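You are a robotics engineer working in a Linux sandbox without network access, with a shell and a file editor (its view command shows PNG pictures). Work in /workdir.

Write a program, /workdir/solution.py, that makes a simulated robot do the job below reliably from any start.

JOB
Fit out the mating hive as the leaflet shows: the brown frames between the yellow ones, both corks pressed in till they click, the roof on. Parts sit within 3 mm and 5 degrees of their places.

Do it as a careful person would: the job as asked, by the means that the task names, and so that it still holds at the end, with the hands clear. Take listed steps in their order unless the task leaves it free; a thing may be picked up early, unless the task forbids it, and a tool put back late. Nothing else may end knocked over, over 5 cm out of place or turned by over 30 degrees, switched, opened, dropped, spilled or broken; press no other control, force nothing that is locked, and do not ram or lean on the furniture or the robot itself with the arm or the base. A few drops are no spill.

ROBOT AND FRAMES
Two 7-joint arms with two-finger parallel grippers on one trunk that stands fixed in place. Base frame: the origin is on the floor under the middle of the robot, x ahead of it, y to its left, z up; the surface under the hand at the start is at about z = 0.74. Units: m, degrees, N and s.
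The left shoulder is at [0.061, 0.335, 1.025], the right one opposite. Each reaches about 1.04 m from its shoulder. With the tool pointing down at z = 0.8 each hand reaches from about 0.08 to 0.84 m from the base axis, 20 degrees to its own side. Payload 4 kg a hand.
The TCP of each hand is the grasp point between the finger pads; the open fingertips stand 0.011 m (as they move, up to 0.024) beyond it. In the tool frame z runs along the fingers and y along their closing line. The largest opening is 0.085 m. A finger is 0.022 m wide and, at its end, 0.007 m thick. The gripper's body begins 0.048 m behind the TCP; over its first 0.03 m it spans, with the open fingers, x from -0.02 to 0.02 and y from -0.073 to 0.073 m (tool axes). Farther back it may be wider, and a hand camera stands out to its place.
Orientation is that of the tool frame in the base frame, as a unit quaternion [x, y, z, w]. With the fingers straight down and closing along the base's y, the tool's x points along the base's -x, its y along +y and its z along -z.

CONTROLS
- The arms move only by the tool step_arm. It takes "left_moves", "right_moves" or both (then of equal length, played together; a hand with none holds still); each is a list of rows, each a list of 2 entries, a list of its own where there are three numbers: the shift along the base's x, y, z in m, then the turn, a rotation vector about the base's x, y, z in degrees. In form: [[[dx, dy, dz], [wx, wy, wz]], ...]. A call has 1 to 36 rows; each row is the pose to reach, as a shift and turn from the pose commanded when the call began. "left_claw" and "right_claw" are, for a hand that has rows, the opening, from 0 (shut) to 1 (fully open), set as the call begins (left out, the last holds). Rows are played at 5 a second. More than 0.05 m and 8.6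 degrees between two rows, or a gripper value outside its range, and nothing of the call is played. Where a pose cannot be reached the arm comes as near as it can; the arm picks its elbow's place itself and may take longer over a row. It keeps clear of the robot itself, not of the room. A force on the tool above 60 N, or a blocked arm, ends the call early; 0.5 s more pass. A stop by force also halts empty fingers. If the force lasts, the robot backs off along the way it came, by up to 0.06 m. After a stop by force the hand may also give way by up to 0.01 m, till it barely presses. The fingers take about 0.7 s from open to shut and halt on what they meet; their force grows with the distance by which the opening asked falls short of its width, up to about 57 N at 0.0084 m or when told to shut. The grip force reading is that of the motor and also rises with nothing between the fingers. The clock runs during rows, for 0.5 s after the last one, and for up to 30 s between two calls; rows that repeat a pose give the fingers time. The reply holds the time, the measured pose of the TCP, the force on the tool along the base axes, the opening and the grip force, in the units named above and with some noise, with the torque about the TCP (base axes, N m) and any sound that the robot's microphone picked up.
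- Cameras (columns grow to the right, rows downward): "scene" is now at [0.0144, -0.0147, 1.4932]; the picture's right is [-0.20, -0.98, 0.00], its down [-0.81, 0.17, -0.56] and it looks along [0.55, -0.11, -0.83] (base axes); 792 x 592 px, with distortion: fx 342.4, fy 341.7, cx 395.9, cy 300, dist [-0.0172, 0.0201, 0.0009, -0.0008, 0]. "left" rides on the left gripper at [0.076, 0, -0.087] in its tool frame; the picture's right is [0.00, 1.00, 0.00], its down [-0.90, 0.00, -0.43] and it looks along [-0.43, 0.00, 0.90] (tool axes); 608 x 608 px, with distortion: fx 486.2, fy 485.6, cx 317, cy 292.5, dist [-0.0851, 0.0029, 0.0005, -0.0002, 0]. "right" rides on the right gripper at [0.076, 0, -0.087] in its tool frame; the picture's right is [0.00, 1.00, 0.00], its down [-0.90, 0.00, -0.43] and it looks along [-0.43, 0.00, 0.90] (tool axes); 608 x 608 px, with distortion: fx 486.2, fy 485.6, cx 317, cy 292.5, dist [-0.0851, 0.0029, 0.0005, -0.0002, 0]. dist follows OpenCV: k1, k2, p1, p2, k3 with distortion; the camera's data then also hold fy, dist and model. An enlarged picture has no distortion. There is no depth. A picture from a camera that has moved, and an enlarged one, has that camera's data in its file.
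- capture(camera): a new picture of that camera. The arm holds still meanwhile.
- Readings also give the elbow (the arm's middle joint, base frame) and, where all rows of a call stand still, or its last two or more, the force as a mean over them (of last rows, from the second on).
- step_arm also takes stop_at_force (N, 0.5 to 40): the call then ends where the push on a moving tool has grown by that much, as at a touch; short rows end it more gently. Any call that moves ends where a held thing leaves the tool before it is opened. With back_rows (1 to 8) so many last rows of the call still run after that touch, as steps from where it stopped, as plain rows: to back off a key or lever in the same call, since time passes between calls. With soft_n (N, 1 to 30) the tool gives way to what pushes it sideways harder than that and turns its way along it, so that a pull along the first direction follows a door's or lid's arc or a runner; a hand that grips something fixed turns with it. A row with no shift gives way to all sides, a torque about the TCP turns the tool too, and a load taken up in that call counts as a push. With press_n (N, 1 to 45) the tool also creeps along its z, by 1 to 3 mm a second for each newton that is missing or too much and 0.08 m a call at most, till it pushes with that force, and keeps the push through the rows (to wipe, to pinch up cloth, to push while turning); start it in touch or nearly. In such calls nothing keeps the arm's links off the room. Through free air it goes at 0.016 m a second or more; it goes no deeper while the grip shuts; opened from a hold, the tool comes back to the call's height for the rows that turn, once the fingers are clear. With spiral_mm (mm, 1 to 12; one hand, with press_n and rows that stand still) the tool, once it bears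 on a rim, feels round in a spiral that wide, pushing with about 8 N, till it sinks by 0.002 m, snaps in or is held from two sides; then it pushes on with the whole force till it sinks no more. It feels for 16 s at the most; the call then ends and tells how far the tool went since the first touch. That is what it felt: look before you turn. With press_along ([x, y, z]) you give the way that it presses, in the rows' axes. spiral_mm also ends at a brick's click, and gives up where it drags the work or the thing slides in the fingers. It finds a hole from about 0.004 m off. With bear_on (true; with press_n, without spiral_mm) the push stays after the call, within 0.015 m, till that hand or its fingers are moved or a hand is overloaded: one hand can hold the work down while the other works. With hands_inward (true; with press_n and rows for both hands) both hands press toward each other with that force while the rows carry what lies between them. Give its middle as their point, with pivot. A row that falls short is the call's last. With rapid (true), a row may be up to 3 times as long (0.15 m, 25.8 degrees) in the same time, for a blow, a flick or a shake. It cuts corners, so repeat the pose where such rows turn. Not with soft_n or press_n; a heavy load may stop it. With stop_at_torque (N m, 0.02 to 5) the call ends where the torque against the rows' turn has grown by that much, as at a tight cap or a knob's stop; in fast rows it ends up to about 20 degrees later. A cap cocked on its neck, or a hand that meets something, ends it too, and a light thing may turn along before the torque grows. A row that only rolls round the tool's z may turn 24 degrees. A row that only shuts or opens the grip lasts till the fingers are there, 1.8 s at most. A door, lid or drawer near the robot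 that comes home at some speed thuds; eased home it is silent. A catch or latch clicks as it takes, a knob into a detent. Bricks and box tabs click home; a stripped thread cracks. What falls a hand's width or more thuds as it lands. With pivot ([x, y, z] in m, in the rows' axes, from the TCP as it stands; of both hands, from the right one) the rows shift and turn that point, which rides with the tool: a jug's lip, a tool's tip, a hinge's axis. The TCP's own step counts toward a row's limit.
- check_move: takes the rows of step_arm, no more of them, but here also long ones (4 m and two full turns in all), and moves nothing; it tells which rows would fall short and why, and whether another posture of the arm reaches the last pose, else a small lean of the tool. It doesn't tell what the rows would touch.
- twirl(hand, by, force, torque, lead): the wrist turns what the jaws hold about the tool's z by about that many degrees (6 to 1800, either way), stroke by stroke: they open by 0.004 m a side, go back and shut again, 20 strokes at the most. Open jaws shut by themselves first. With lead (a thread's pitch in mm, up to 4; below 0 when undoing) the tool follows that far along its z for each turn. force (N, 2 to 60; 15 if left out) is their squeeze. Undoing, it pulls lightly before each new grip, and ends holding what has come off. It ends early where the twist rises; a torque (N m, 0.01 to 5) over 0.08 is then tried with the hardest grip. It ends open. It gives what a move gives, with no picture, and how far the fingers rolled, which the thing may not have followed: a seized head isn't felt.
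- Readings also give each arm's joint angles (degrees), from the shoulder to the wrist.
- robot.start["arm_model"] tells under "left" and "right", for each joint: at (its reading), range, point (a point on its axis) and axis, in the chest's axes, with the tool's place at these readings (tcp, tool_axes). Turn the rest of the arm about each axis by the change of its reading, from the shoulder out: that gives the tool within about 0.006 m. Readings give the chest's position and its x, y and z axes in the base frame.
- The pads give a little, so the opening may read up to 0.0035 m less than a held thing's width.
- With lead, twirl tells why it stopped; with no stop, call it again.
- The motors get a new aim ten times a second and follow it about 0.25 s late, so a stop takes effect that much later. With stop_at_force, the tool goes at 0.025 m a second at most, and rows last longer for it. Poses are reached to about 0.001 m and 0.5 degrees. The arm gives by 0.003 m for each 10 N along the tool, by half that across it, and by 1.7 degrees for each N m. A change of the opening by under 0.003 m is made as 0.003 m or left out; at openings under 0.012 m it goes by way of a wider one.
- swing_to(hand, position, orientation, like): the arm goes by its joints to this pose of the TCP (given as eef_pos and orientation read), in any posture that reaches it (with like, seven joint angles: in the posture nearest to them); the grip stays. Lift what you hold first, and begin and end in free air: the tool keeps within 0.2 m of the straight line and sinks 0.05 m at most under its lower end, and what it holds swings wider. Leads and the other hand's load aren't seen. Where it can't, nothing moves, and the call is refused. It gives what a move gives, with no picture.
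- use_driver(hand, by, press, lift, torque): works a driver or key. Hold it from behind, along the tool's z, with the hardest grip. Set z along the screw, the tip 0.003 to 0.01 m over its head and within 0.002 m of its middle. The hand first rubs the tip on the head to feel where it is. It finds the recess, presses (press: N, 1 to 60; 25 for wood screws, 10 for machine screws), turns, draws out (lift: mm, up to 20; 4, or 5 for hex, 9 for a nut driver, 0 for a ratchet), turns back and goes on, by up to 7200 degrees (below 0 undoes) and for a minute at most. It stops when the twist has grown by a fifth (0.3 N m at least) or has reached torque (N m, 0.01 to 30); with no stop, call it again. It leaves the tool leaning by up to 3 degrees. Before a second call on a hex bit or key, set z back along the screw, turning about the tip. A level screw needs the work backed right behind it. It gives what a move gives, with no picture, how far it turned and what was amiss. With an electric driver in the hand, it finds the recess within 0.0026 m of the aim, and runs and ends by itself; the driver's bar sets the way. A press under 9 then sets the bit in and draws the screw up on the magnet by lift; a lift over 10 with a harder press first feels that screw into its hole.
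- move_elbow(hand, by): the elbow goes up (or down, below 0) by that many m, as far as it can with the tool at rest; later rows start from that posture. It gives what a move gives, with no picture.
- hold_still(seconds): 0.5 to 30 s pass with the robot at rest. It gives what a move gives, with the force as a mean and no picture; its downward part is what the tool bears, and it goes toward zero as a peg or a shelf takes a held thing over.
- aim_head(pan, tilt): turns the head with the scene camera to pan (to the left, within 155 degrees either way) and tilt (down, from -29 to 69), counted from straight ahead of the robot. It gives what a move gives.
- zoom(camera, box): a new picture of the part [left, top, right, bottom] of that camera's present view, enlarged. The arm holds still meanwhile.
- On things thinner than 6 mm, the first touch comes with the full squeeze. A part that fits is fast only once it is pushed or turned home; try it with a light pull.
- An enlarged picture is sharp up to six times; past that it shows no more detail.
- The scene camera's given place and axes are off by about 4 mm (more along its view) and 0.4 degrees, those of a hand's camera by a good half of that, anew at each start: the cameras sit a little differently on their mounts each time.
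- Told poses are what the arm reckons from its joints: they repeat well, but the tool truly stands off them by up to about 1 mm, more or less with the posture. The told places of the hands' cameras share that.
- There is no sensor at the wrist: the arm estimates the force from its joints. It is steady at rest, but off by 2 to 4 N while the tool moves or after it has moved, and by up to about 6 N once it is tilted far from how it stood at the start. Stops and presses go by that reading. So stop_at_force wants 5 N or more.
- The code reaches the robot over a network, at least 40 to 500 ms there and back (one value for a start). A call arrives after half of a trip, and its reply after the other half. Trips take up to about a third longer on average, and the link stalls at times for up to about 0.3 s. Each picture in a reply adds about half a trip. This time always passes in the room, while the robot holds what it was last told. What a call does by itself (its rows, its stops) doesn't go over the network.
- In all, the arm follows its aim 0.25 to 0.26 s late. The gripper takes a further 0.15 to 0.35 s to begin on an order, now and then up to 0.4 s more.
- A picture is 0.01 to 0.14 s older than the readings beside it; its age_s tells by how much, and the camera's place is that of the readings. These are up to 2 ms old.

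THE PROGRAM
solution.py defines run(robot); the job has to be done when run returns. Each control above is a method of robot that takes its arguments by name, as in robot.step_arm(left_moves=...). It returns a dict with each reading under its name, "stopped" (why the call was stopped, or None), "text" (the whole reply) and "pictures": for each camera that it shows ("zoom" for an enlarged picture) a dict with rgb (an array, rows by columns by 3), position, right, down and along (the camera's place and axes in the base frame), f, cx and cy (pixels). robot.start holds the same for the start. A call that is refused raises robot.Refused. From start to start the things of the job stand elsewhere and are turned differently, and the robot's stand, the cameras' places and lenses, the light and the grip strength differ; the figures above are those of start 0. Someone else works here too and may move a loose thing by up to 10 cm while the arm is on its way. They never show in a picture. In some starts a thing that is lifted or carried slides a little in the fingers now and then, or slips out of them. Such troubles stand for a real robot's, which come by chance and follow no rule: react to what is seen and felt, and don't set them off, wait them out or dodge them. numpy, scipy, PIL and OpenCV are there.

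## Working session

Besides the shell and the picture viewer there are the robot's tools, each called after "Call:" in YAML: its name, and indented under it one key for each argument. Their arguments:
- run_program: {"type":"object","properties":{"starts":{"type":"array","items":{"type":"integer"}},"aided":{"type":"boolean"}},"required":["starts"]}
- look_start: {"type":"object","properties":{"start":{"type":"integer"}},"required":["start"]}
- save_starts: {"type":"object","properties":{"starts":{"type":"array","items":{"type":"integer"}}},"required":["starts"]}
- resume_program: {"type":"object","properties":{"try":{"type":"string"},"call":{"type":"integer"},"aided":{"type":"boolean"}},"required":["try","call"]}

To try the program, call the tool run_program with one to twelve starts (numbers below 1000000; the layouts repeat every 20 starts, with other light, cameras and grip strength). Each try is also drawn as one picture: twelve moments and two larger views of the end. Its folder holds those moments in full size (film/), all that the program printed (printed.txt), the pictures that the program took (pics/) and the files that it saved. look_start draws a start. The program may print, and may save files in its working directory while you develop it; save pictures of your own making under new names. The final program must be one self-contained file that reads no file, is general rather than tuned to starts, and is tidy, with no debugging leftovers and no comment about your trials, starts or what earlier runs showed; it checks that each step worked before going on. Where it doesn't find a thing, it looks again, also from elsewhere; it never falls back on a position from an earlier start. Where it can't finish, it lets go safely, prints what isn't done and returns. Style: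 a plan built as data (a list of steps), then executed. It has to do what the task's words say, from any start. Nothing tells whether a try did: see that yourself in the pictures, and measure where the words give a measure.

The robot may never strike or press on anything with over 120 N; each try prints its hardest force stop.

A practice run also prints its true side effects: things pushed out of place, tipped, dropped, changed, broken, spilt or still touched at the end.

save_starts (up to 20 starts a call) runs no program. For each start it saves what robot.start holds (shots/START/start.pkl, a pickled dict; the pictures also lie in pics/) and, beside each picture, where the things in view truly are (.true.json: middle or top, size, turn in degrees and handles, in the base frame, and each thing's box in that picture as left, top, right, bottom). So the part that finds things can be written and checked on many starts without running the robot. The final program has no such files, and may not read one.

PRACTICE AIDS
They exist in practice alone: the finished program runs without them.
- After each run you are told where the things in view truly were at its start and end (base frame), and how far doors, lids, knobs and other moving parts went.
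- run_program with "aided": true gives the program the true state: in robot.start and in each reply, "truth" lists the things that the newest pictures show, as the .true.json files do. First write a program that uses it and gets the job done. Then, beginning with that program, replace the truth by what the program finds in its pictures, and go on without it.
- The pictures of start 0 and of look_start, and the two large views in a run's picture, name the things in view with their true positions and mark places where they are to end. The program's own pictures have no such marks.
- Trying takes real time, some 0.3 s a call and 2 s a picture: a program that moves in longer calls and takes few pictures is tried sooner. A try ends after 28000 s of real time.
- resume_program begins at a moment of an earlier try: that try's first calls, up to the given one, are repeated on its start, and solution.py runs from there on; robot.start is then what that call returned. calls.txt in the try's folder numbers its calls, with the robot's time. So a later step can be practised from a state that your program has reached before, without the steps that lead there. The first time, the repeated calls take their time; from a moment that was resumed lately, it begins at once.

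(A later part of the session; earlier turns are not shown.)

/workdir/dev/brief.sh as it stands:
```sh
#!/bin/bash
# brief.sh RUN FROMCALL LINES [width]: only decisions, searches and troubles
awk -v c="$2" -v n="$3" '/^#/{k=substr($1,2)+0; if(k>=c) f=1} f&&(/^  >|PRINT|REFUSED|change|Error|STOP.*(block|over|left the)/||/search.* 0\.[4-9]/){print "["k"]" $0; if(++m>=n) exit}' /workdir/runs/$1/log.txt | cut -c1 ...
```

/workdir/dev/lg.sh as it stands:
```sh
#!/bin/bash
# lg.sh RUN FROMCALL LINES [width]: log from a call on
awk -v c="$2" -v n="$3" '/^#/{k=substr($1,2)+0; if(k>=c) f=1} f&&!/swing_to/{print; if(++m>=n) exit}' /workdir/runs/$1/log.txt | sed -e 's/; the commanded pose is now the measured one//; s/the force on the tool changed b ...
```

```bash
cd /workdir && dev/brief.sh 028_start123 0 40 170
```

```text
[9]#9 t1808 R n14 d(0.0,-0.1,-20.0) force=8.0 at(451,-185,920) err(0.4,0.1,10.9) 0.2deg F(-1,1,2) gap0.0 STOP stopped in row 11 (right hand): the force on the tool change
[27]  > take crown board right cost 0.0 (0, 0, 19) tilt 7 strain 0.0 crowd 0.0 drop 0 swivel 0
[44]  > put crown board right cost 0.0 (0, 0, 19) tilt 0 strain 0.0 crowd 0.0 drop 0 swivel 0
[49]#49 t1875 R n16 d(0.6,-0.1,-22.1) force=8.0 at(457,-103,921) err(-0.2,-0.1,10.1) 0.6deg F(2,1,-0) gap13.9 STOP stopped in row 13 (right hand): the force on the tool c
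[54]#54 t1881 R n17 d(0.7,0.2,-22.1) force=8.0 at(458,-103,923) err(0.4,0.4,11.6) 0.2deg F(0,0,-2) gap13.9 STOP stopped in row 13 (right hand): the force on the tool chan
[59]#59 t1887 R n16 d(-0.7,-1.0,-21.9) force=8.0 at(459,-104,923) err(0.9,-0.3,11.7) 0.2deg F(-0,-0,-3) gap13.9 STOP stopped in row 12 (right hand): the force on the tool
[64]#64 t1894 R n17 d(-0.3,1.9,-21.7) force=8.0 at(458,-102,922) err(-0.5,0.5,11.2) 0.4deg F(1,-1,-2) gap13.9 STOP stopped in row 13 (right hand): the force on the tool c
[69]#69 t1900 R n17 d(1.9,-1.3,-22.1) force=8.0 at(460,-103,923) err(0.1,0.0,11.7) 0.3deg F(0,1,-2) gap13.9 STOP stopped in row 13 (right hand): the force on the tool cha
[74]#74 t1907 R n17 d(-2.2,-0.2,-22.1) force=8.0 at(457,-103,922) err(0.1,0.0,11.4) 0.5deg F(-0,-1,-2) gap13.9 STOP stopped in row 13 (right hand): the force on the tool 
[75]PRINT crown board: it does not go in
[75]  > put crown board right cost 0.5 (0, 0, 19) tilt 0 strain 0.5 crowd 0.0 drop 0 swivel 0
[80]#80 t1918 R n16 d(-0.3,0.4,-21.8) force=8.0 at(457,-103,922) err(-0.3,-0.2,10.3) 0.3deg F(1,-1,-1) gap13.9 STOP stopped in row 13 (right hand): the force on the tool 
[85]#85 t1925 R n17 d(0.8,-0.0,-21.9) force=8.0 at(458,-103,921) err(0.3,0.1,10.1) 0.6deg F(0,-0,-1) gap13.9 STOP stopped in row 14 (right hand): the force on the tool ch
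[90]#90 t1932 R n16 d(0.1,-0.6,-22.2) force=8.0 at(457,-104,922) err(-0.5,-0.2,10.7) 0.4deg F(0,-1,-2) gap13.9 STOP stopped in row 13 (right hand): the force on the tool 
[95]#95 t1938 R n17 d(0.6,1.8,-22.2) force=8.0 at(458,-102,922) err(0.1,-0.1,11.4) 0.2deg F(-0,-0,-3) gap13.9 STOP stopped in row 14 (right hand): the force on the tool c
[100]#100 t1944 R n16 d(1.0,-0.5,-21.9) force=8.0 at(460,-102,922) err(0.5,0.7,11.3) 0.2deg F(-0,0,-0) gap13.9 STOP stopped in row 12 (right hand): the force on the tool 
[105]#105 t1951 R n17 d(-2.4,-0.5,-22.1) force=8.0 at(457,-103,922) err(-0.2,-0.2,11.4) 0.4deg F(1,1,-2) gap13.9 STOP stopped in row 13 (right hand): the force on the too
[106]PRINT crown board: it does not go in
[106]  > put crown board right cost 1.5 (0, 0, 19) tilt 0 strain 1.5 crowd 0.0 drop 0 swivel 0
[111]#111 t1963 R n16 d(-0.1,0.5,-22.0) force=8.0 at(456,-103,921) err(-0.7,0.0,10.4) 0.4deg F(0,0,-2) gap13.9 STOP stopped in row 12 (right hand): the force on the tool 
[116]#116 t1969 R n16 d(0.8,0.1,-22.0) force=8.0 at(457,-103,921) err(0.0,-0.0,10.6) 0.6deg F(2,1,-0) gap13.9 STOP stopped in row 13 (right hand): the force on the tool c
[121]#121 t1975 R n16 d(0.4,-0.9,-22.2) force=8.0 at(459,-104,922) err(0.8,0.1,11.3) 0.1deg F(-1,-1,-3) gap13.9 STOP stopped in row 12 (right hand): the force on the tool
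[126]#126 t1982 R n17 d(-0.4,1.7,-22.1) force=8.0 at(457,-103,922) err(-1.0,-0.4,11.3) 0.3deg F(-0,1,-2) gap13.9 STOP stopped in row 14 (right hand): the force on the too
[131]#131 t1988 R n17 d(1.6,-0.2,-22.0) force=8.0 at(460,-103,922) err(0.8,0.2,11.6) 0.2deg F(-1,1,-2) gap13.9 STOP stopped in row 13 (right hand): the force on the tool 
[136]#136 t1995 R n17 d(-2.3,-0.2,-21.9) force=8.0 at(457,-103,922) err(-0.3,-0.2,11.6) 0.2deg F(0,-0,-1) gap13.9 STOP stopped in row 13 (right hand): the force on the to
[137]PRINT crown board: it does not go in
[137]  > put crown board right cost 2.0 (0, 0, 19) tilt 0 strain 2.0 crowd 0.0 drop 0 swivel 0
[142]#142 t2007 R n16 d(-0.5,-0.1,-21.8) force=8.0 at(457,-102,921) err(0.0,0.6,10.2) 0.2deg F(0,0,-3) gap13.9 STOP stopped in row 13 (right hand): the force on the tool 
[147]#147 t2013 R n16 d(0.4,-0.3,-22.1) force=8.0 at(458,-103,922) err(-0.1,0.0,11.1) 0.2deg F(0,0,-3) gap13.9 STOP stopped in row 13 (right hand): the force on the tool 
[152]#152 t2020 R n16 d(0.4,-0.6,-22.0) force=8.0 at(458,-103,922) err(0.2,-0.1,11.1) 0.6deg F(1,0,-2) gap13.9 STOP stopped in row 12 (right hand): the force on the tool 
[157]#157 t2026 R n16 d(-0.3,1.5,-21.9) force=8.0 at(458,-102,922) err(-0.3,0.5,10.9) 0.3deg F(1,-0,-1) gap13.9 STOP stopped in row 13 (right hand): the force on the tool
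[162]#162 t2032 R n17 d(1.2,-1.4,-22.0) force=8.0 at(458,-103,922) err(-0.2,-0.4,11.5) 0.2deg F(-0,0,-2) gap13.9 STOP stopped in row 13 (right hand): the force on the too
[167]#167 t2039 R n17 d(-1.5,0.6,-22.1) force=8.0 at(458,-102,922) err(0.6,0.5,11.3) 0.2deg F(-1,-1,-3) gap13.9 STOP stopped in row 14 (right hand): the force on the tool
[168]PRINT crown board: it does not go in
[168]  > put crown board right cost 4.0 (0, 0, 19) tilt 0 strain 4.0 crowd 0.0 drop 0 swivel 0
[173]#173 t2053 R n16 d(0.1,0.0,-22.3) force=8.0 at(456,-104,920) err(-1.0,-1.0,9.9) 0.9deg F(-0,0,-1) gap13.9 STOP stopped in row 13 (right hand): the force on the tool 
[178]#178 t2059 R n17 d(1.5,1.0,-22.0) force=8.0 at(459,-103,922) err(0.8,0.5,11.3) 0.2deg F(0,0,-2) gap13.9 STOP stopped in row 14 (right hand): the force on the tool ch
[183]#183 t2066 R n17 d(-0.8,-1.3,-22.1) force=8.0 at(458,-104,922) err(0.3,0.1,11.5) 0.3deg F(0,0,-1) gap13.9 STOP stopped in row 14 (right hand): the force on the tool 
[188]#188 t2072 R n16 d(-0.2,1.2,-22.0) force=8.0 at(458,-103,922) err(-0.1,-0.0,11.4) 0.4deg F(-0,0,-3) gap13.9 STOP stopped in row 12 (right hand): the force on the too
[193]#193 t2078 R n16 d(1.0,-0.3,-21.9) force=8.0 at(459,-103,922) err(-0.3,0.2,11.5) 0.5deg F(0,2,-1) gap13.9 STOP stopped in row 12 (right hand): the force on the tool 
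```

```bash
cd /workdir && ls && wc -l src/*.py && dev/lg.sh 028_start123 0 60 | cut -c1-220
```

```text
build.sh
dev
geo
pics
runs
shots
solution.py
src
start0
survey
   205 src/10_geometry.py
   319 src/20_models.py
   292 src/30_vision.py
   233 src/35_search.py
   252 src/40_arm.py
   198 src/50_world.py
   344 src/55_route.py
   233 src/58_bench.py
   339 src/60_handling.py
   111 src/70_plan.py
  2526 total
#3 t1801 R n5 d(99.2,-46.2,63.2)  at(458,-181,982) err(0.9,-0.4,0.7) 0.4deg F(-0,1,-1) gap85.3 j(-8,25,-41,94,17,68,59)
   fit0 tol1.5 hive 0.66 mv1.2/0.1 | crown board 0.37 mv4.7/2.0 | first cork 0.53 mv6.9/2.0
   fit1 tol4 hive 0.67 mv2.4/0.1 | crown board 0.73 mv14.1/5.9 | first cork 0.68 mv8.9/5.7
#7 t1805 R n1 d(0.0,0.0,0.0) claw=0.0 at(458,-181,982) err(0.3,-0.2,0.3) 0.3deg F(0,1,-1) gap0.0
#8 t1806 R n3 d(-6.7,-4.3,-52.6)  at(451,-184,929) err(-0.0,0.5,0.1) 0.6deg F(-0,1,-1) gap0.0
#9 t1808 R n14 d(0.0,-0.1,-20.0) force=8.0 at(451,-185,920) err(0.4,0.1,10.9) 0.2deg F(-1,1,2) gap0.0 STOP row 11 (right hand): force; the commanded pose now lies on the 
#10 t1810 R n3 d(-0.1,0.0,-2.0)  at(451,-185,920) err(0.0,-0.1,1.9) 0.1deg F(-0,1,4) gap0.0
#11 t1811 R n3 d(0.0,0.0,-2.0)  at(452,-186,919) err(1.2,-0.9,2.5) 0.3deg F(0,0,6) gap0.0
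#12 t1812 R n3 d(0.1,-0.1,-2.0)  at(453,-185,919) err(1.1,-0.5,3.9) 0.3deg F(-1,0,9) gap0.0
#13 t1813 R n3 d(-0.2,-0.0,-2.0)  at(452,-185,918) err(1.2,-0.5,5.8) 0.4deg F(-1,0,13) gap0.0
#14 t1814 R n3 d(-0.1,-0.1,-2.0)  at(453,-185,918) err(1.3,-0.3,7.7) 0.5deg F(-2,-1,17) gap0.0
#15 t1816 R n3 d(-0.2,-0.2,-2.0)  at(453,-185,918) err(1.6,-0.0,9.6) 0.5deg F(-2,-1,22) gap0.0
#16 t1817 R n3 d(-0.3,-0.3,-2.0)  at(453,-185,918) err(2.1,0.3,11.5) 0.9deg F(-2,-0,25) gap0.0
#17 t1818 R n3 d(-0.3,-0.2,-2.0)  at(453,-185,918) err(2.6,0.6,13.5) 0.9deg F(-3,-1,29) gap0.0
#18 t1819 R n3 d(-0.4,-0.3,-2.0)  at(453,-185,918) err(3.1,1.0,15.4) 1.1deg F(-3,-2,33) gap0.0
#19 t1820 R n3 d(-0.4,-0.4,-2.0)  at(453,-185,918) err(3.7,1.3,17.3) 1.2deg F(-4,-1,37) gap0.0
#20 t1821 R n3 d(-0.5,-0.3,-2.0)  at(453,-185,918) err(4.2,1.7,19.2) 1.5deg F(-3,-2,41) gap0.0
#21 t1823 R n3 d(-0.4,-0.3,-2.0)  at(454,-185,918) err(4.8,2.0,21.2) 1.6deg F(-4,-1,44) gap0.0
#22 t1824 R n3 d(-0.5,-0.2,-2.0)  at(454,-185,918) err(5.3,2.4,23.0) 1.8deg F(-3,-1,48) gap0.0
#23 t1825 R n3 d(-0.4,-0.3,-2.0)  at(454,-185,918) err(5.7,2.7,24.9) 1.8deg F(-3,-2,50) gap0.0
#24 t1826 R n3 d(-0.4,-0.3,-2.0)  at(454,-184,918) err(6.2,3.3,26.8) 2.2deg F(-2,-0,51) gap0.0
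#25 t1827 R n3 d(-0.2,-0.2,-2.0)  at(454,-184,918) err(6.7,3.7,28.8) 2.1deg F(-4,-1,58) gap0.0
#26 t1830 R n9 d(0.0,0.0,88.2)  at(447,-189,975) err(-0.5,-0.8,-1.6) 0.2deg F(1,-0,-2) gap0.0
#27 t1831 R n1 d(0.0,0.0,0.0) claw=1.0 at(447,-188,975) err(-0.4,-0.5,-1.4) 0.1deg F(1,-0,-2) gap84.9
   fit2 tol1.5 hive 0.69 mv1.2/0.1 | crown board 0.79 mv3.2/1.5 | first cork 0.70 mv3.3/1.6
===== done first cork True miss 0.8 mm 1.7 deg
===== crown board cpu 2
  > take crown board right cost 0.0 (0, 0, 19) tilt 7 strain 0.0 crowd 0.0 drop 0 swivel 0
#31 t1837 R n17 d(-167.0,-361.9,143.7)  at(279,-551,1120) err(-0.8,-0.6,-0.4) 0.3deg F(1,0,-2) gap84.9 j(-51,-0,-5,94,-0,87,26)
#35 t1841 R n1 d(0.0,0.0,0.0) claw=0.35 at(280,-550,1120) err(0.8,0.2,0.3) 0.0deg F(0,-0,-1) gap30.4
#36 t1845 R n16 d(169.2,438.1,-102.5)  at(449,-112,1017) err(0.5,0.6,0.2) 0.1deg F(-0,0,-0) gap30.4 j(-1,21,-38,92,11,66,49)
   fit3 tol1.5 hive 0.00 mv0.6/0.3 | crown board 0.77 mv0.3/0.3
   fit4 tol4 hive 0.00 mv0.6/0.3 | crown board 0.77 mv0.3/0.3
#39 t1854 R n26 d(0.3,-0.2,-74.8) force=8.0 at(449,-112,943) err(0.2,0.3,0.3) 0.4deg F(2,1,-1) gap30.4
   fit6 tol1.5 hive 0.00 mv0.4/0.0 | crown board 0.74 mv0.4/0.4
   fit7 tol4 hive 0.00 mv0.4/0.0 | crown board 0.74 mv0.4/0.4
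#42 t1860 R n16 d(1.3,2.5,-24.6) force=8.0 at(451,-110,918) err(0.5,-0.3,0.3) 0.4deg F(0,0,-1) gap30.4
#43 t1862 R n1 d(0.0,0.0,0.0) claw=0.0 at(451,-110,918) err(0.4,-0.2,0.3) 0.3deg F(0,0,-1) gap13.9
#44 t1864 R n8 d(0.0,0.0,100.0)  at(450,-110,1019) err(-0.1,-0.3,0.5) 0.2deg F(2,-1,-3) gap13.9
===== crown board cpu 6
  > put crown board right cost 0.0 (0, 0, 19) tilt 0 strain 0.0 crowd 0.0 drop 0 swivel 0
#45 t1870 R n25 d(6.4,6.7,-84.8)  at(456,-102,933) err(-0.5,0.7,-0.6) 0.2deg F(0,-0,-2) gap13.9
   fit9 tol1.5 crown board 0.77 mv0.2/0.5 inhand(0.0,-0.2,0.1,-0.4,0.1,-0.2)
   fit10 tol1.5 hive 0.68 mv0.9/0.1
   fit11 tol0.8 hive 0.68 mv0.4/0.0 | crown board 0.77 mv0.0/0.0 inhand(-0.0,-0.1,0.1,-0.4,0.1,-0.2)
#49 t1875 R n16 d(0.6,-0.1,-22.1) force=8.0 at(457,-103,921) err(-0.2,-0.1,10.1) 0.6deg F(2,1,-0) gap13.9 STOP row 13 (right hand): force; the commanded pose now lies on 
#50 t1876 R n4 d(0.0,0.0,11.9)  at(458,-103,934) err(0.7,0.0,0.8) 0.6deg F(2,0,-4) gap13.9
   fit12 tol1.5 crown board 0.77 mv0.1/1.2 inhand(0.0,-0.1,0.1,0.7,-0.4,-0.2)
   fit13 tol1.5 hive 0.70 mv0.4/0.1
   fit14 tol0.8 hive 0.70 mv0.6/0.0 | crown board 0.77 mv0.0/0.0 inhand(0.0,-0.1,0.2,0.7,-0.4,-0.2)
#54 t1881 R n17 d(0.7,0.2,-22.1) force=8.0 at(458,-103,923) err(0.4,0.4,11.6) 0.2deg F(0,0,-2) gap13.9 STOP row 13 (right hand): force; the commanded pose now lies on the
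#55 t1882 R n4 d(0.0,0.0,10.4)  at(458,-103,933) err(-0.8,-0.3,-0.4) 0.5deg F(-0,1,-4) gap13.9
   fit15 tol1.5 crown board 0.77 mv0.4/0.4 inhand(0.4,-0.2,0.2,1.1,-0.3,-0.2)
   fit16 tol1.5 hive 0.69 mv0.7/0.0
   fit17 tol0.8 hive 0.69 mv0.5/0.0 | crown board 0.77 mv0.0/0.0 inhand(0.4,-0.2,0.2,1.0,-0.3,-0.2)
#59 t1887 R n16 d(-0.7,-1.0,-21.9) force=8.0 at(459,-104,923) err(0.9,-0.3,11.7) 0.2deg F(-0,-0,-3) gap13.9 STOP row 12 (right hand): force; the commanded pose now lies o
#60 t1889 R n4 d(0.0,0.0,10.3)  at(458,-104,933) err(-1.1,0.2,-0.5) 0.0deg F(-0,2,-4) gap13.9
   fit18 tol1.5 crown board 0.78 mv0.1/0.4 inhand(0.5,-0.2,0.2,1.4,-0.3,-0.2)
   fit19 tol1.5 hive 0.68 mv0.6/0.1
   fit20 tol0.8 hive 0.68 mv0.7/0.0 | crown board 0.78 mv0.0/0.0 inhand(0.5,-0.2,0.2,1.4,-0.3,-0.2)
```

```bash
cd /workdir && cat src/70_plan.py src/60_handling.py
```

```text
# ---------------------------------------------------------------------------------------------
# The plan
# ---------------------------------------------------------------------------------------------

MOVES_PER_STEP = 24
SEARCHES_PER_THING = 2


@dataclass(frozen=True)
class Step:
    """Fit a part in a base, at a place in the base's frame, by way of points above that place (all in mm)."""
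    part: str
    base: str
    place: tuple
    way_in: tuple
    clicks: bool = False
    covers: str = None


def down(*heights):
    return tuple((0, 0, height) for height in heights)


PLAN = [
    Step("entrance gate", "hive", (-30, -72.3, 12), ((0, -8, 125), (0, 0, 43))),
    Step("queen grid", "hive", (47, 0, 12), down(130, 106)),
    Step("feeder", "hive", (78.6, 0, 12), down(120)),
    Step("float", "feeder", (0, 0, 3), down(125, 105)),
    Step("first brown frame", "hive", (-48, 0, 20), down(120, 19)),
    Step("second brown frame", "hive", (-12, 0, 20), down(120, 19)),
    Step("first yellow frame", "hive", (-83.5, 0, 20), down(120, 19)),
    Step("second yellow frame", "hive", (23.6, 0, 20), down(120, 19)),
    Step("crown board", "hive", (0, 0, 124), down(30, 8)),
    Step("first cork", "crown board", (-79, 0, 0), down(35, 14), clicks=True),
    Step("second cork", "crown board", (79, 0, 0), down(35, 14), clicks=True),
    Step("roof", "hive", (0, 0, 114), down(55, 24), covers="crown board"),
]

KINDS = {
    "leaflet": LEAFLET, "hive": HIVE, "roof": ROOF, "frame holder": HOLDER, "crown board": BOARD, "feeder": FEEDER,
    "float": FLOAT, "entrance gate": GATE, "gate rest": REST, "first cork": CORK, "second cork": CORK, "queen grid": GRID,
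    "first brown frame": BROWN_FRAME, "second brown frame": BROWN_FRAME,
    "first yellow frame": YELLOW_FRAME, "second yellow frame": YELLOW_FRAME,
}


def get_bearings(rig, bench, things):
    """Clear the view, learn how the cameras sit and find everything on the table."""
    hive, holder, grid, leaflet = (things[name] for name in ("hive", "frame holder", "queen grid", "leaflet"))
    frames = [thing for thing in things.values() if thing.kind in (BROWN_FRAME, YELLOW_FRAME)]
    for part, offset in zip(frames + [grid], [shift(x * MM, 0, 20 * MM) for x in HOLDER_NOTCHES] + [GRID_IN_HOLDER]):
        part.carrier, part.offset = holder, offset
    for hand in rig.hands:
        hand.swing_home()
    rig.call("aim_head", pan=0, tilt=54)
    rig.scene = rig.capture("scene")
    learn_cast([rig.scene], [])
    bench.accept(leaflet, bench.search(leaflet, [rig.scene], WHOLE_TABLE).on_table(LEAFLET.lies[:1]))
    bench.locate([hive], bench.survey())
    if not hive.known:
        raise Trouble("the hive is nowhere to be seen")
    for hand in rig.hands:
        bench.calibrate(hand, hive)
    bench.calibrate_scene(hive)
    views = bench.survey()
    bench.locate([thing for thing in things.values() if thing.carrier is None and thing is not leaflet], views)
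    if not holder.known:
        raise Trouble("the frame holder is nowhere to be seen")
    bench.tell_apart(frames, views)
    bench.area = ConvexHull([thing.middle[:2] for thing in bench.others(leaflet)]).equations


def persist(fitter, name, action, attempts):
    """Carry out an action; after trouble, back off and try again.  Tells whether it went through."""
    for _ in range(attempts):
        try:
            action()
            return True
        except Trouble as trouble:
            print(f"{name}: {trouble}")
            with suppress(Trouble):
                fitter.back_off()
    return False


def run(robot):
    rig = Rig(robot)
    things = {name: Thing(name, kind) for name, kind in KINDS.items()}
    bench = Bench(rig, list(things.values()))
    fitter = Fitter(rig, bench)
    for step in PLAN:
        part = things[step.part]
        part.seat = Seat(things[step.base], pose(np.array(step.place) * MM), step.way_in, step.clicks, things.get(step.covers))
        part.haunts.append((part.seat.base, part.seat.offset))

    def open_steps():
        return [step for step in PLAN if not things[step.part].fitted]

    moves = Counter()
    if persist(fitter, "looking round", lambda: get_bearings(rig, bench, things), 3):
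        while open_steps() and moves[step := open_steps()[0]] < MOVES_PER_STEP:
            moves[step] += 1
            persist(fitter, step.part, lambda: fitter.advance(things[step.part]), 1)
            if any(thing.lost and thing.vain_searches >= SEARCHES_PER_THING for thing in things.values()):
                break
    for hand in rig.hands:
        persist(fitter, "letting go", lambda: hand.grip and fitter.set_aside(hand), 3)
    persist(fitter, "clearing the hands", bench.park, 3)
    print("Not done: " + ", ".join(step.part for step in open_steps()) if open_steps() else "The hive is fitted out.")


# ---------------------------------------------------------------------------------------------
# Taking, passing on and fitting parts
# ---------------------------------------------------------------------------------------------

SIDESTEPS = ((0, 0), (0, 0), (0.8, 0), (-0.8, 0), (0, 1), (0, -1))
SLIDES = [shift(x * MM, 0, z * MM) @ turn("y", angle) for x, z, angle in
          ((0, 0, 0), (0, 5, 0), (0, 0, 7), (0, 0, -7), (5, 0, 0), (-5, 0, 0), (0, 5, 14), (0, 5, -14))]


@dataclass(eq=False)
class Seat:
    """Where a part belongs, in or on a base, and the points above it (mm) at which it is lined up.

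    The part may have to be pressed till it clicks, and it may cover another one, which then has to sit right.
    """
    base: Thing
    offset: np.ndarray
    way_in: tuple
    awaits_click: bool = False
    covers: Thing = None

    @property
    def pose(self):
        return self.offset if self.base is None else self.base.pose @ self.offset

    def miss(self, part):
        """How far a part is from this seat: the distance of its middle, and the angle."""
        angle = min(apart(self.pose @ alike, part.pose)[1] for alike in part.kind.turns)
        if not part.kind.symmetry:
            angle = np.degrees(np.arccos(min(1.0, self.pose[:3, 2] @ part.pose[:3, 2])))
        return np.linalg.norm(apply(self.pose, part.shape.middle) - part.middle), angle

    def is_close_to(self, part):
        distance, angle = self.miss(part)
        return distance < 6 * MM and angle < 8

    def is_filled_by(self, part):
        if part.kind is CORK:
            return self.is_close_to(part) and not self.awaits_click
        distance, angle = self.miss(part)
        return distance < 2.6 * MM and angle < 4


class Fitter:
    """Moves one part at a time from wherever it is to its seat."""

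    def __init__(self, rig, bench):
        self.rig, self.bench = rig, bench
        self.astray = {}

    def advance(self, part):
        """Make the next move that brings a part nearer to being fitted."""
        seat = part.seat
        astray = [thing for thing, made_room_for in self.astray.items() if made_room_for.fitted]
        needed = [thing for bearer in astray + [seat.base, part] for thing in bearer.stack[::-1]]
        lost = [thing for thing in needed if thing.lost or thing.offset is None]
        busy = [hand for hand in self.rig.hands if hand.grip and hand.grip.part is not part]
        if busy:
            self.set_aside(busy[0])
        elif lost:
            self.bench.recover(lost[0])
        elif astray and not part.held and (way_back := self.way_back(astray[0])):
            self.slide(*way_back, self.astray[astray[0]])
        elif part.carrier is None and seat.is_close_to(part):
            part.pass_to(seat.base)
            self.bench.confirm(part, [self.bench.overlook(part.middle, 0.33), self.rig.zoom(part.middle, 0.15)])
        elif seat.awaits_click and not part.held and seat.is_close_to(part):
            self.press(part)
        else:
            self.carry_on(part)

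    def carry_on(self, part):
        bench, hands = self.bench, self.rig.hands
        best = route(part, hands, placed(bench.others(part)), bench.area)
        if best.then is None and part.held:
            return self.set_aside(part.carrier)
        if not part.held and (best.cost > 12 or best.first.discredit >= 3):
            farthest = LEEWAY if part.kind in (BOARD, CORK, ROOF) else 0.11
            better = make_room(part, hands, bench.others(part), bench.laden, bench.area, farthest)
            if better.cost < best.cost - 2:
                return self.slide(better.first, better.then, part)
        if best.then is None:
            part.lost = True
            raise Trouble("no hand can bring it to its place")
        try:
            if not part.held:
                self.take(best.first)
            elif best.then.hand is not part.carrier:
                self.hand_over(part, best.then.hand, best.then.grasp)
            elif best.then.snug:
                self.put(best.then, part.seat)
            else:
                self.put(best.then, Seat(None, best.then.place, ((0, 0, best.then.rise / MM), (0, 0, 15))))
        except Trouble:
            part.mishaps.append(best.then if part.held else best.first)
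            raise

    def way_back(self, thing):
        """The option and the slide that bring a thing back, as far as there is room, to where it stood."""
        obstacles = placed(self.bench.others(thing))
        load = placed(other for other in self.bench.others() if thing in other.stack[1:])
        for short in (0.0, 0.015, 0.03):
            slide = Slide(thing, short * unit(thing.slid) - thing.slid)
            if clearance([(self.bench.laden(thing), slide.motion() @ thing.pose)], obstacles, fine=False) > 4 * MM:
                if option := slide.best_option(self.rig.hands, obstacles, load):
                    return option, slide

    def slide(self, option, slide, for_part):
        """Take hold of a thing, or bear on it, and draw it over the table."""
        hand, thing = option.hand, option.part
        try:
            self.close_on(option)
        except Trouble:
            thing.mishaps.append(option)
            raise
        try:
            goal = slide.motion() @ hand.aim
            if option.grasp.hold.squeeze:
                hand.feel(goal, force=25)
            else:
                hand.bear_down([hand.aim] * 6 + hand.line(hand.aim, goal, 6 * MM, 5))
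        finally:
            thing.pass_to(None)
            thing.pose, thing.lost = settled(thing.shape, thing.pose), not thing.flat
            thing.slid = thing.slid + (thing.pose - option.place)[:3, 3]
            self.astray.pop(thing, None)
            if thing.seat is None and np.linalg.norm(thing.slid) > LEEWAY:
                self.astray[thing] = for_part
            self.let_go(option)
        if not thing.lost:
            self.inspect(thing, hand)

    def back_off(self):
        """After trouble: note what has slipped, lift the hands clear and untangle the arms."""
        for hand in self.rig.hands:
            if hand.grip and not hand.holding:
                self.forget(hand)
            load = placed([hand.grip.part]) if hand.grip else []
            lift = CARRYING_HEIGHT - lowest(gripper(hand.pose, hand.gap / MM) + load)
            if lift > 0:
                hand.follow(hand.line(hand.aim, raised(hand.aim, lift), 0.015))
        self.bench.park(*(hand for hand in self.rig.hands if not hand.tangled))

    def forget(self, hand):
        """Note that a part has left a hand and will have to be looked for."""
        part, hand.grip = hand.grip.part, None
        part.pass_to(None)
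        part.lost = True

    def set_aside(self, hand):
        """Lay a part down gently on a free spot of the table, as steadily as the hand can."""
        def cost(attitude):
            tool = shift(*HANDY_SPOT, TABLE) @ attitude @ inverse(part.offset)
            tipping = np.arccos(min(1.0, -(part.shape.steady_sides @ attitude[2, :3]).min()))
            return hand.strain(tool) + 4 * tipping if lowest(gripper(tool, grip.opening)) > TABLE + 2 * MM else np.inf

        grip, part = hand.grip, hand.grip.part
        obstacles = placed(self.bench.others(part))
        attitudes = [grounded(part.shape, pointing_down(side, tilt) @ part.offset)
                     for side in range(-135, 181, 45) for tilt in range(-60, 61, 15)]
        for attitude in sorted(attitudes, key=cost)[:16]:
            for spot in free_spots(part, attitude, obstacles, self.bench.area):
                tool = spot @ inverse(part.offset)
                if hand.strain(tool) < np.inf and clearance(gripper(tool, grip.opening), obstacles) > 15 * MM:
                    self.bench.park(hand)
                    self.bench.travel(hand, raised(tool, 0.04))
                    hand.feel(raised(tool, -10 * MM))
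                    self.forget(hand)
                    return self.let_go(grip)
        raise Trouble(f"there is no room to lay the {part.name} down")

    def take(self, option):
        part = option.part
        rise, haunt = 0.04 if part.flat else option.rise, (part.carrier, part.offset)
        self.close_on(option)
        if haunt[0]:
            part.haunts.append(haunt)
        option.hand.lift(rise)
        self.require_hold(option.hand)

    def close_on(self, option):
        """Bring a hand to a thing, looking on the way, and shut the fingers on it."""
        hand, part = option.hand, option.part
        before = self.bench.overview()
        hand.set_gap(option.opening * MM)
        self.bench.travel(hand, raised(option.hover, option.rise - 0.025))
        planned = option.place
        for near in (False, True):
            if near and hand.feel(option.hover):
                raise Trouble("the hand met something on its way down")
            view = self.rig.capture(hand.name)
            if self.bench.shows(view, part):
                self.bench.confirm(part, [view])
            if not is_near(planned, part.pose, 12 * MM, 8):
                part.lost = part.carrier is None and not part.flat
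                raise Trouble("it lies elsewhere than was thought")
            option.place = part.pose
        part.backdrop = before, part.pose
        try:
            hand.feel(option.hover @ shift(z=1 * MM), option.tool)
            if (inverse(hand.pose) @ option.tool)[2, 3] > 2 * MM:
                raise Trouble("the fingers met something on their way down")
            self.pinch(option)
        except Trouble:
            hand.move(option.hover, step=0.01)
            raise

    def let_go(self, option):
        """Open the fingers a little, draw them out and lift the hand."""
        hand = option.hand
        hand.grip = None
        hand.set_gap(option.opening * MM)
        if not option.snug:
            hand.move(hand.aim @ STANDOFF, step=0.01)
        hand.lift(0.08)

    def pinch(self, option):
        hand, part, hold = option.hand, option.part, option.grasp.hold
        hand.set_gap(max(0.0, hold.width - hold.squeeze) * MM, bearing_down=0 < hold.squeeze < np.inf)
        if not option.spans(hand.gap):
            hand.set_gap(option.opening * MM)
            raise Trouble("the fingers did not close on it")
        hand.grip, part.carrier, part.offset = option, hand, option.in_hand

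    def require_hold(self, hand):
        if not hand.holding:
            raise Trouble("it slipped out of the fingers")

    def see_held(self, part, views, bases=()):
        """Measure how a part sits in the fingers, along with what it is to go into."""
        self.require_hold(part.carrier)
        pinch = part.carrier.grip.grasp.pinch
        guesses = [(part.pose, FINE)] + [(part.pose @ pinch @ slide @ inverse(pinch), COARSE) for slide in SLIDES]
        if self.bench.best_fit([part], views, guesses)[0] < CONVINCING:
            raise Trouble("it cannot be made out between the fingers")
        if bases:
            self.bench.confirm(bases[0], views[::-1])
            self.bench.best_fit(list(bases[::-1]) + [part], views, [(bases[-1].pose, FINE[1:])])

    def hand_over(self, part, taker, grasp):
        giver = part.carrier
        held = giver.grip.grasp
        meet = meeting_place(giver, held, taker, grasp, part, placed(self.bench.others(part)))
        self.bench.park(giver)
        self.bench.travel(giver, meet @ held.tool)
        self.see_held(part, [self.rig.capture(giver.name), self.rig.zoom(part.middle, 0.1)])
        giver.move(meet @ inverse(part.offset))
        receive = Option(taker, grasp, part, meet, np.eye(4))
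        taker.set_gap(receive.opening * MM)
        self.bench.travel(taker, receive.tool @ shift(z=-0.08))
        try:
            taker.move(receive.tool @ shift(z=-0.03), step=0.02)
            self.see_held(part, [self.rig.capture(hand.name) for hand in (giver, taker)])
            receive.place = part.pose
            if taker.feel(receive.tool @ shift(z=-0.029), receive.tool):
                raise Trouble("the hands met")
            self.require_hold(giver)
            self.pinch(receive)
        except Trouble:
            taker.move(taker.aim @ shift(z=-0.08), step=0.02)
            raise
        giver.grip = None
        giver.set_gap((held.hold.width + held.hold.play) * MM)
        giver.move(giver.aim @ shift(z=-0.07), step=0.015)
        self.bench.park(taker)
        self.require_hold(taker)

    def put(self, option, seat):
        hand, part = option.hand, option.part

        def tool(point):
            return seat.pose @ pose(np.array(point) * MM) @ option.alike @ inverse(part.offset)

        def line_up(point):
            below = seat.covers if seat.covers and point == seat.way_in[0] else seat.base
            bases = below.stack if below else []
            for _ in range(3):
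                views = [self.rig.capture(hand.name), self.rig.zoom((part.middle + seat.pose[:3, 3]) / 2, 0.15)]
                self.see_held(part, views, bases)
                distance, angle = apart(hand.pose @ part.offset, tool(point) @ part.offset)
                if apart(planned, seat.pose)[0] > 15 * MM or not all(base.fitted for base in bases[:-1]):
                    raise Trouble(f"the {bases[0].name} has shifted")
                if distance < 3 * MM and angle < 2:
                    return
                hand.move(tool(point), step=0.01)

        planned = seat.pose
        self.bench.park(hand)
        self.bench.travel(hand, tool(seat.way_in[0]))
        bottom = option.drop / MM - 0.5
        for point, following in zip(seat.way_in, seat.way_in[1:] + ((0, 0, bottom),)):
            for sidestep in SIDESTEPS:
                line_up(point)
                start, goal = (tool(np.add(p, (*sidestep, 0))) for p in (point, following))
                if not hand.feel(start, start, goal) or (hand.pose - goal)[2, 3] < (7 if seat.awaits_click else 2) * MM:
                    break
                self.require_hold(hand)
                hand.lift((start - hand.aim)[2, 3])
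            else:
                raise Trouble("it does not go in")
        self.require_hold(hand)
        part.carrier = seat.base
        part.pose, part.lie = seat.pose @ option.alike, np.eye(4)
        self.let_go(option)
        self.inspect(part, hand)

    def press(self, part):
        """Push a part down with shut fingertips, harder and harder, until it clicks."""
        def touch(hand, side, tilt):
            top = apply(part.pose, (0, 0, part.shape.high[2]))
            return pose(top) @ pointing_down(heading(top - hand.shoulder) + side, tilt) @ shift(z=-fingertip(0.0))

        def cost(stance):
            T = touch(*stance)
            return stance[0].strain(T) + abs(stance[2]) / 10 + np.hypot(*np.divide(apart(stance[0].aim, T), (0.3, 90)))

        stance = min(itertools.product(self.rig.hands, range(-120, 121, 15), (0, 10, -10, 20, -20)), key=cost)
        hand = stance[0]
        self.bench.park(hand)
        self.bench.travel(hand, raised(touch(*stance), 0.07))
        self.inspect(part, hand)
        hand.set_gap(0.0)
        hand.move(raised(touch(*stance), 12 * MM), step=0.02)
        self.rig.sounds, idle = "", hand.read("wrist_force")
        hand.feel(raised(touch(*stance), -8 * MM))
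        while not self.rig.clicked and hand.force < 52 and (touch(*stance) - hand.aim)[2, 3] < 0.07:
            yielded = shift(*0.15 * MM * (hand.read("wrist_force") - idle)[:2]) @ hand.aim
            hand.follow([raised(yielded, -depth * MM) for depth in (1, 2, 2)])
        clicked = self.rig.clicked
        hand.lift((touch(*stance) - hand.aim)[2, 3] + 0.06)
        hand.set_gap(FULL_GAP)
        self.inspect(part, hand)
        part.seat.awaits_click = not clicked and (part.pose - part.seat.pose)[2, 3] > 1.0 * MM

    def inspect(self, part, hand):
        """Measure a part that has been let go, with the camera of a hand above it and with the scene camera."""
        self.bench.confirm(part, [self.rig.capture(hand.name), self.rig.zoom(part.middle, 0.15)])
```

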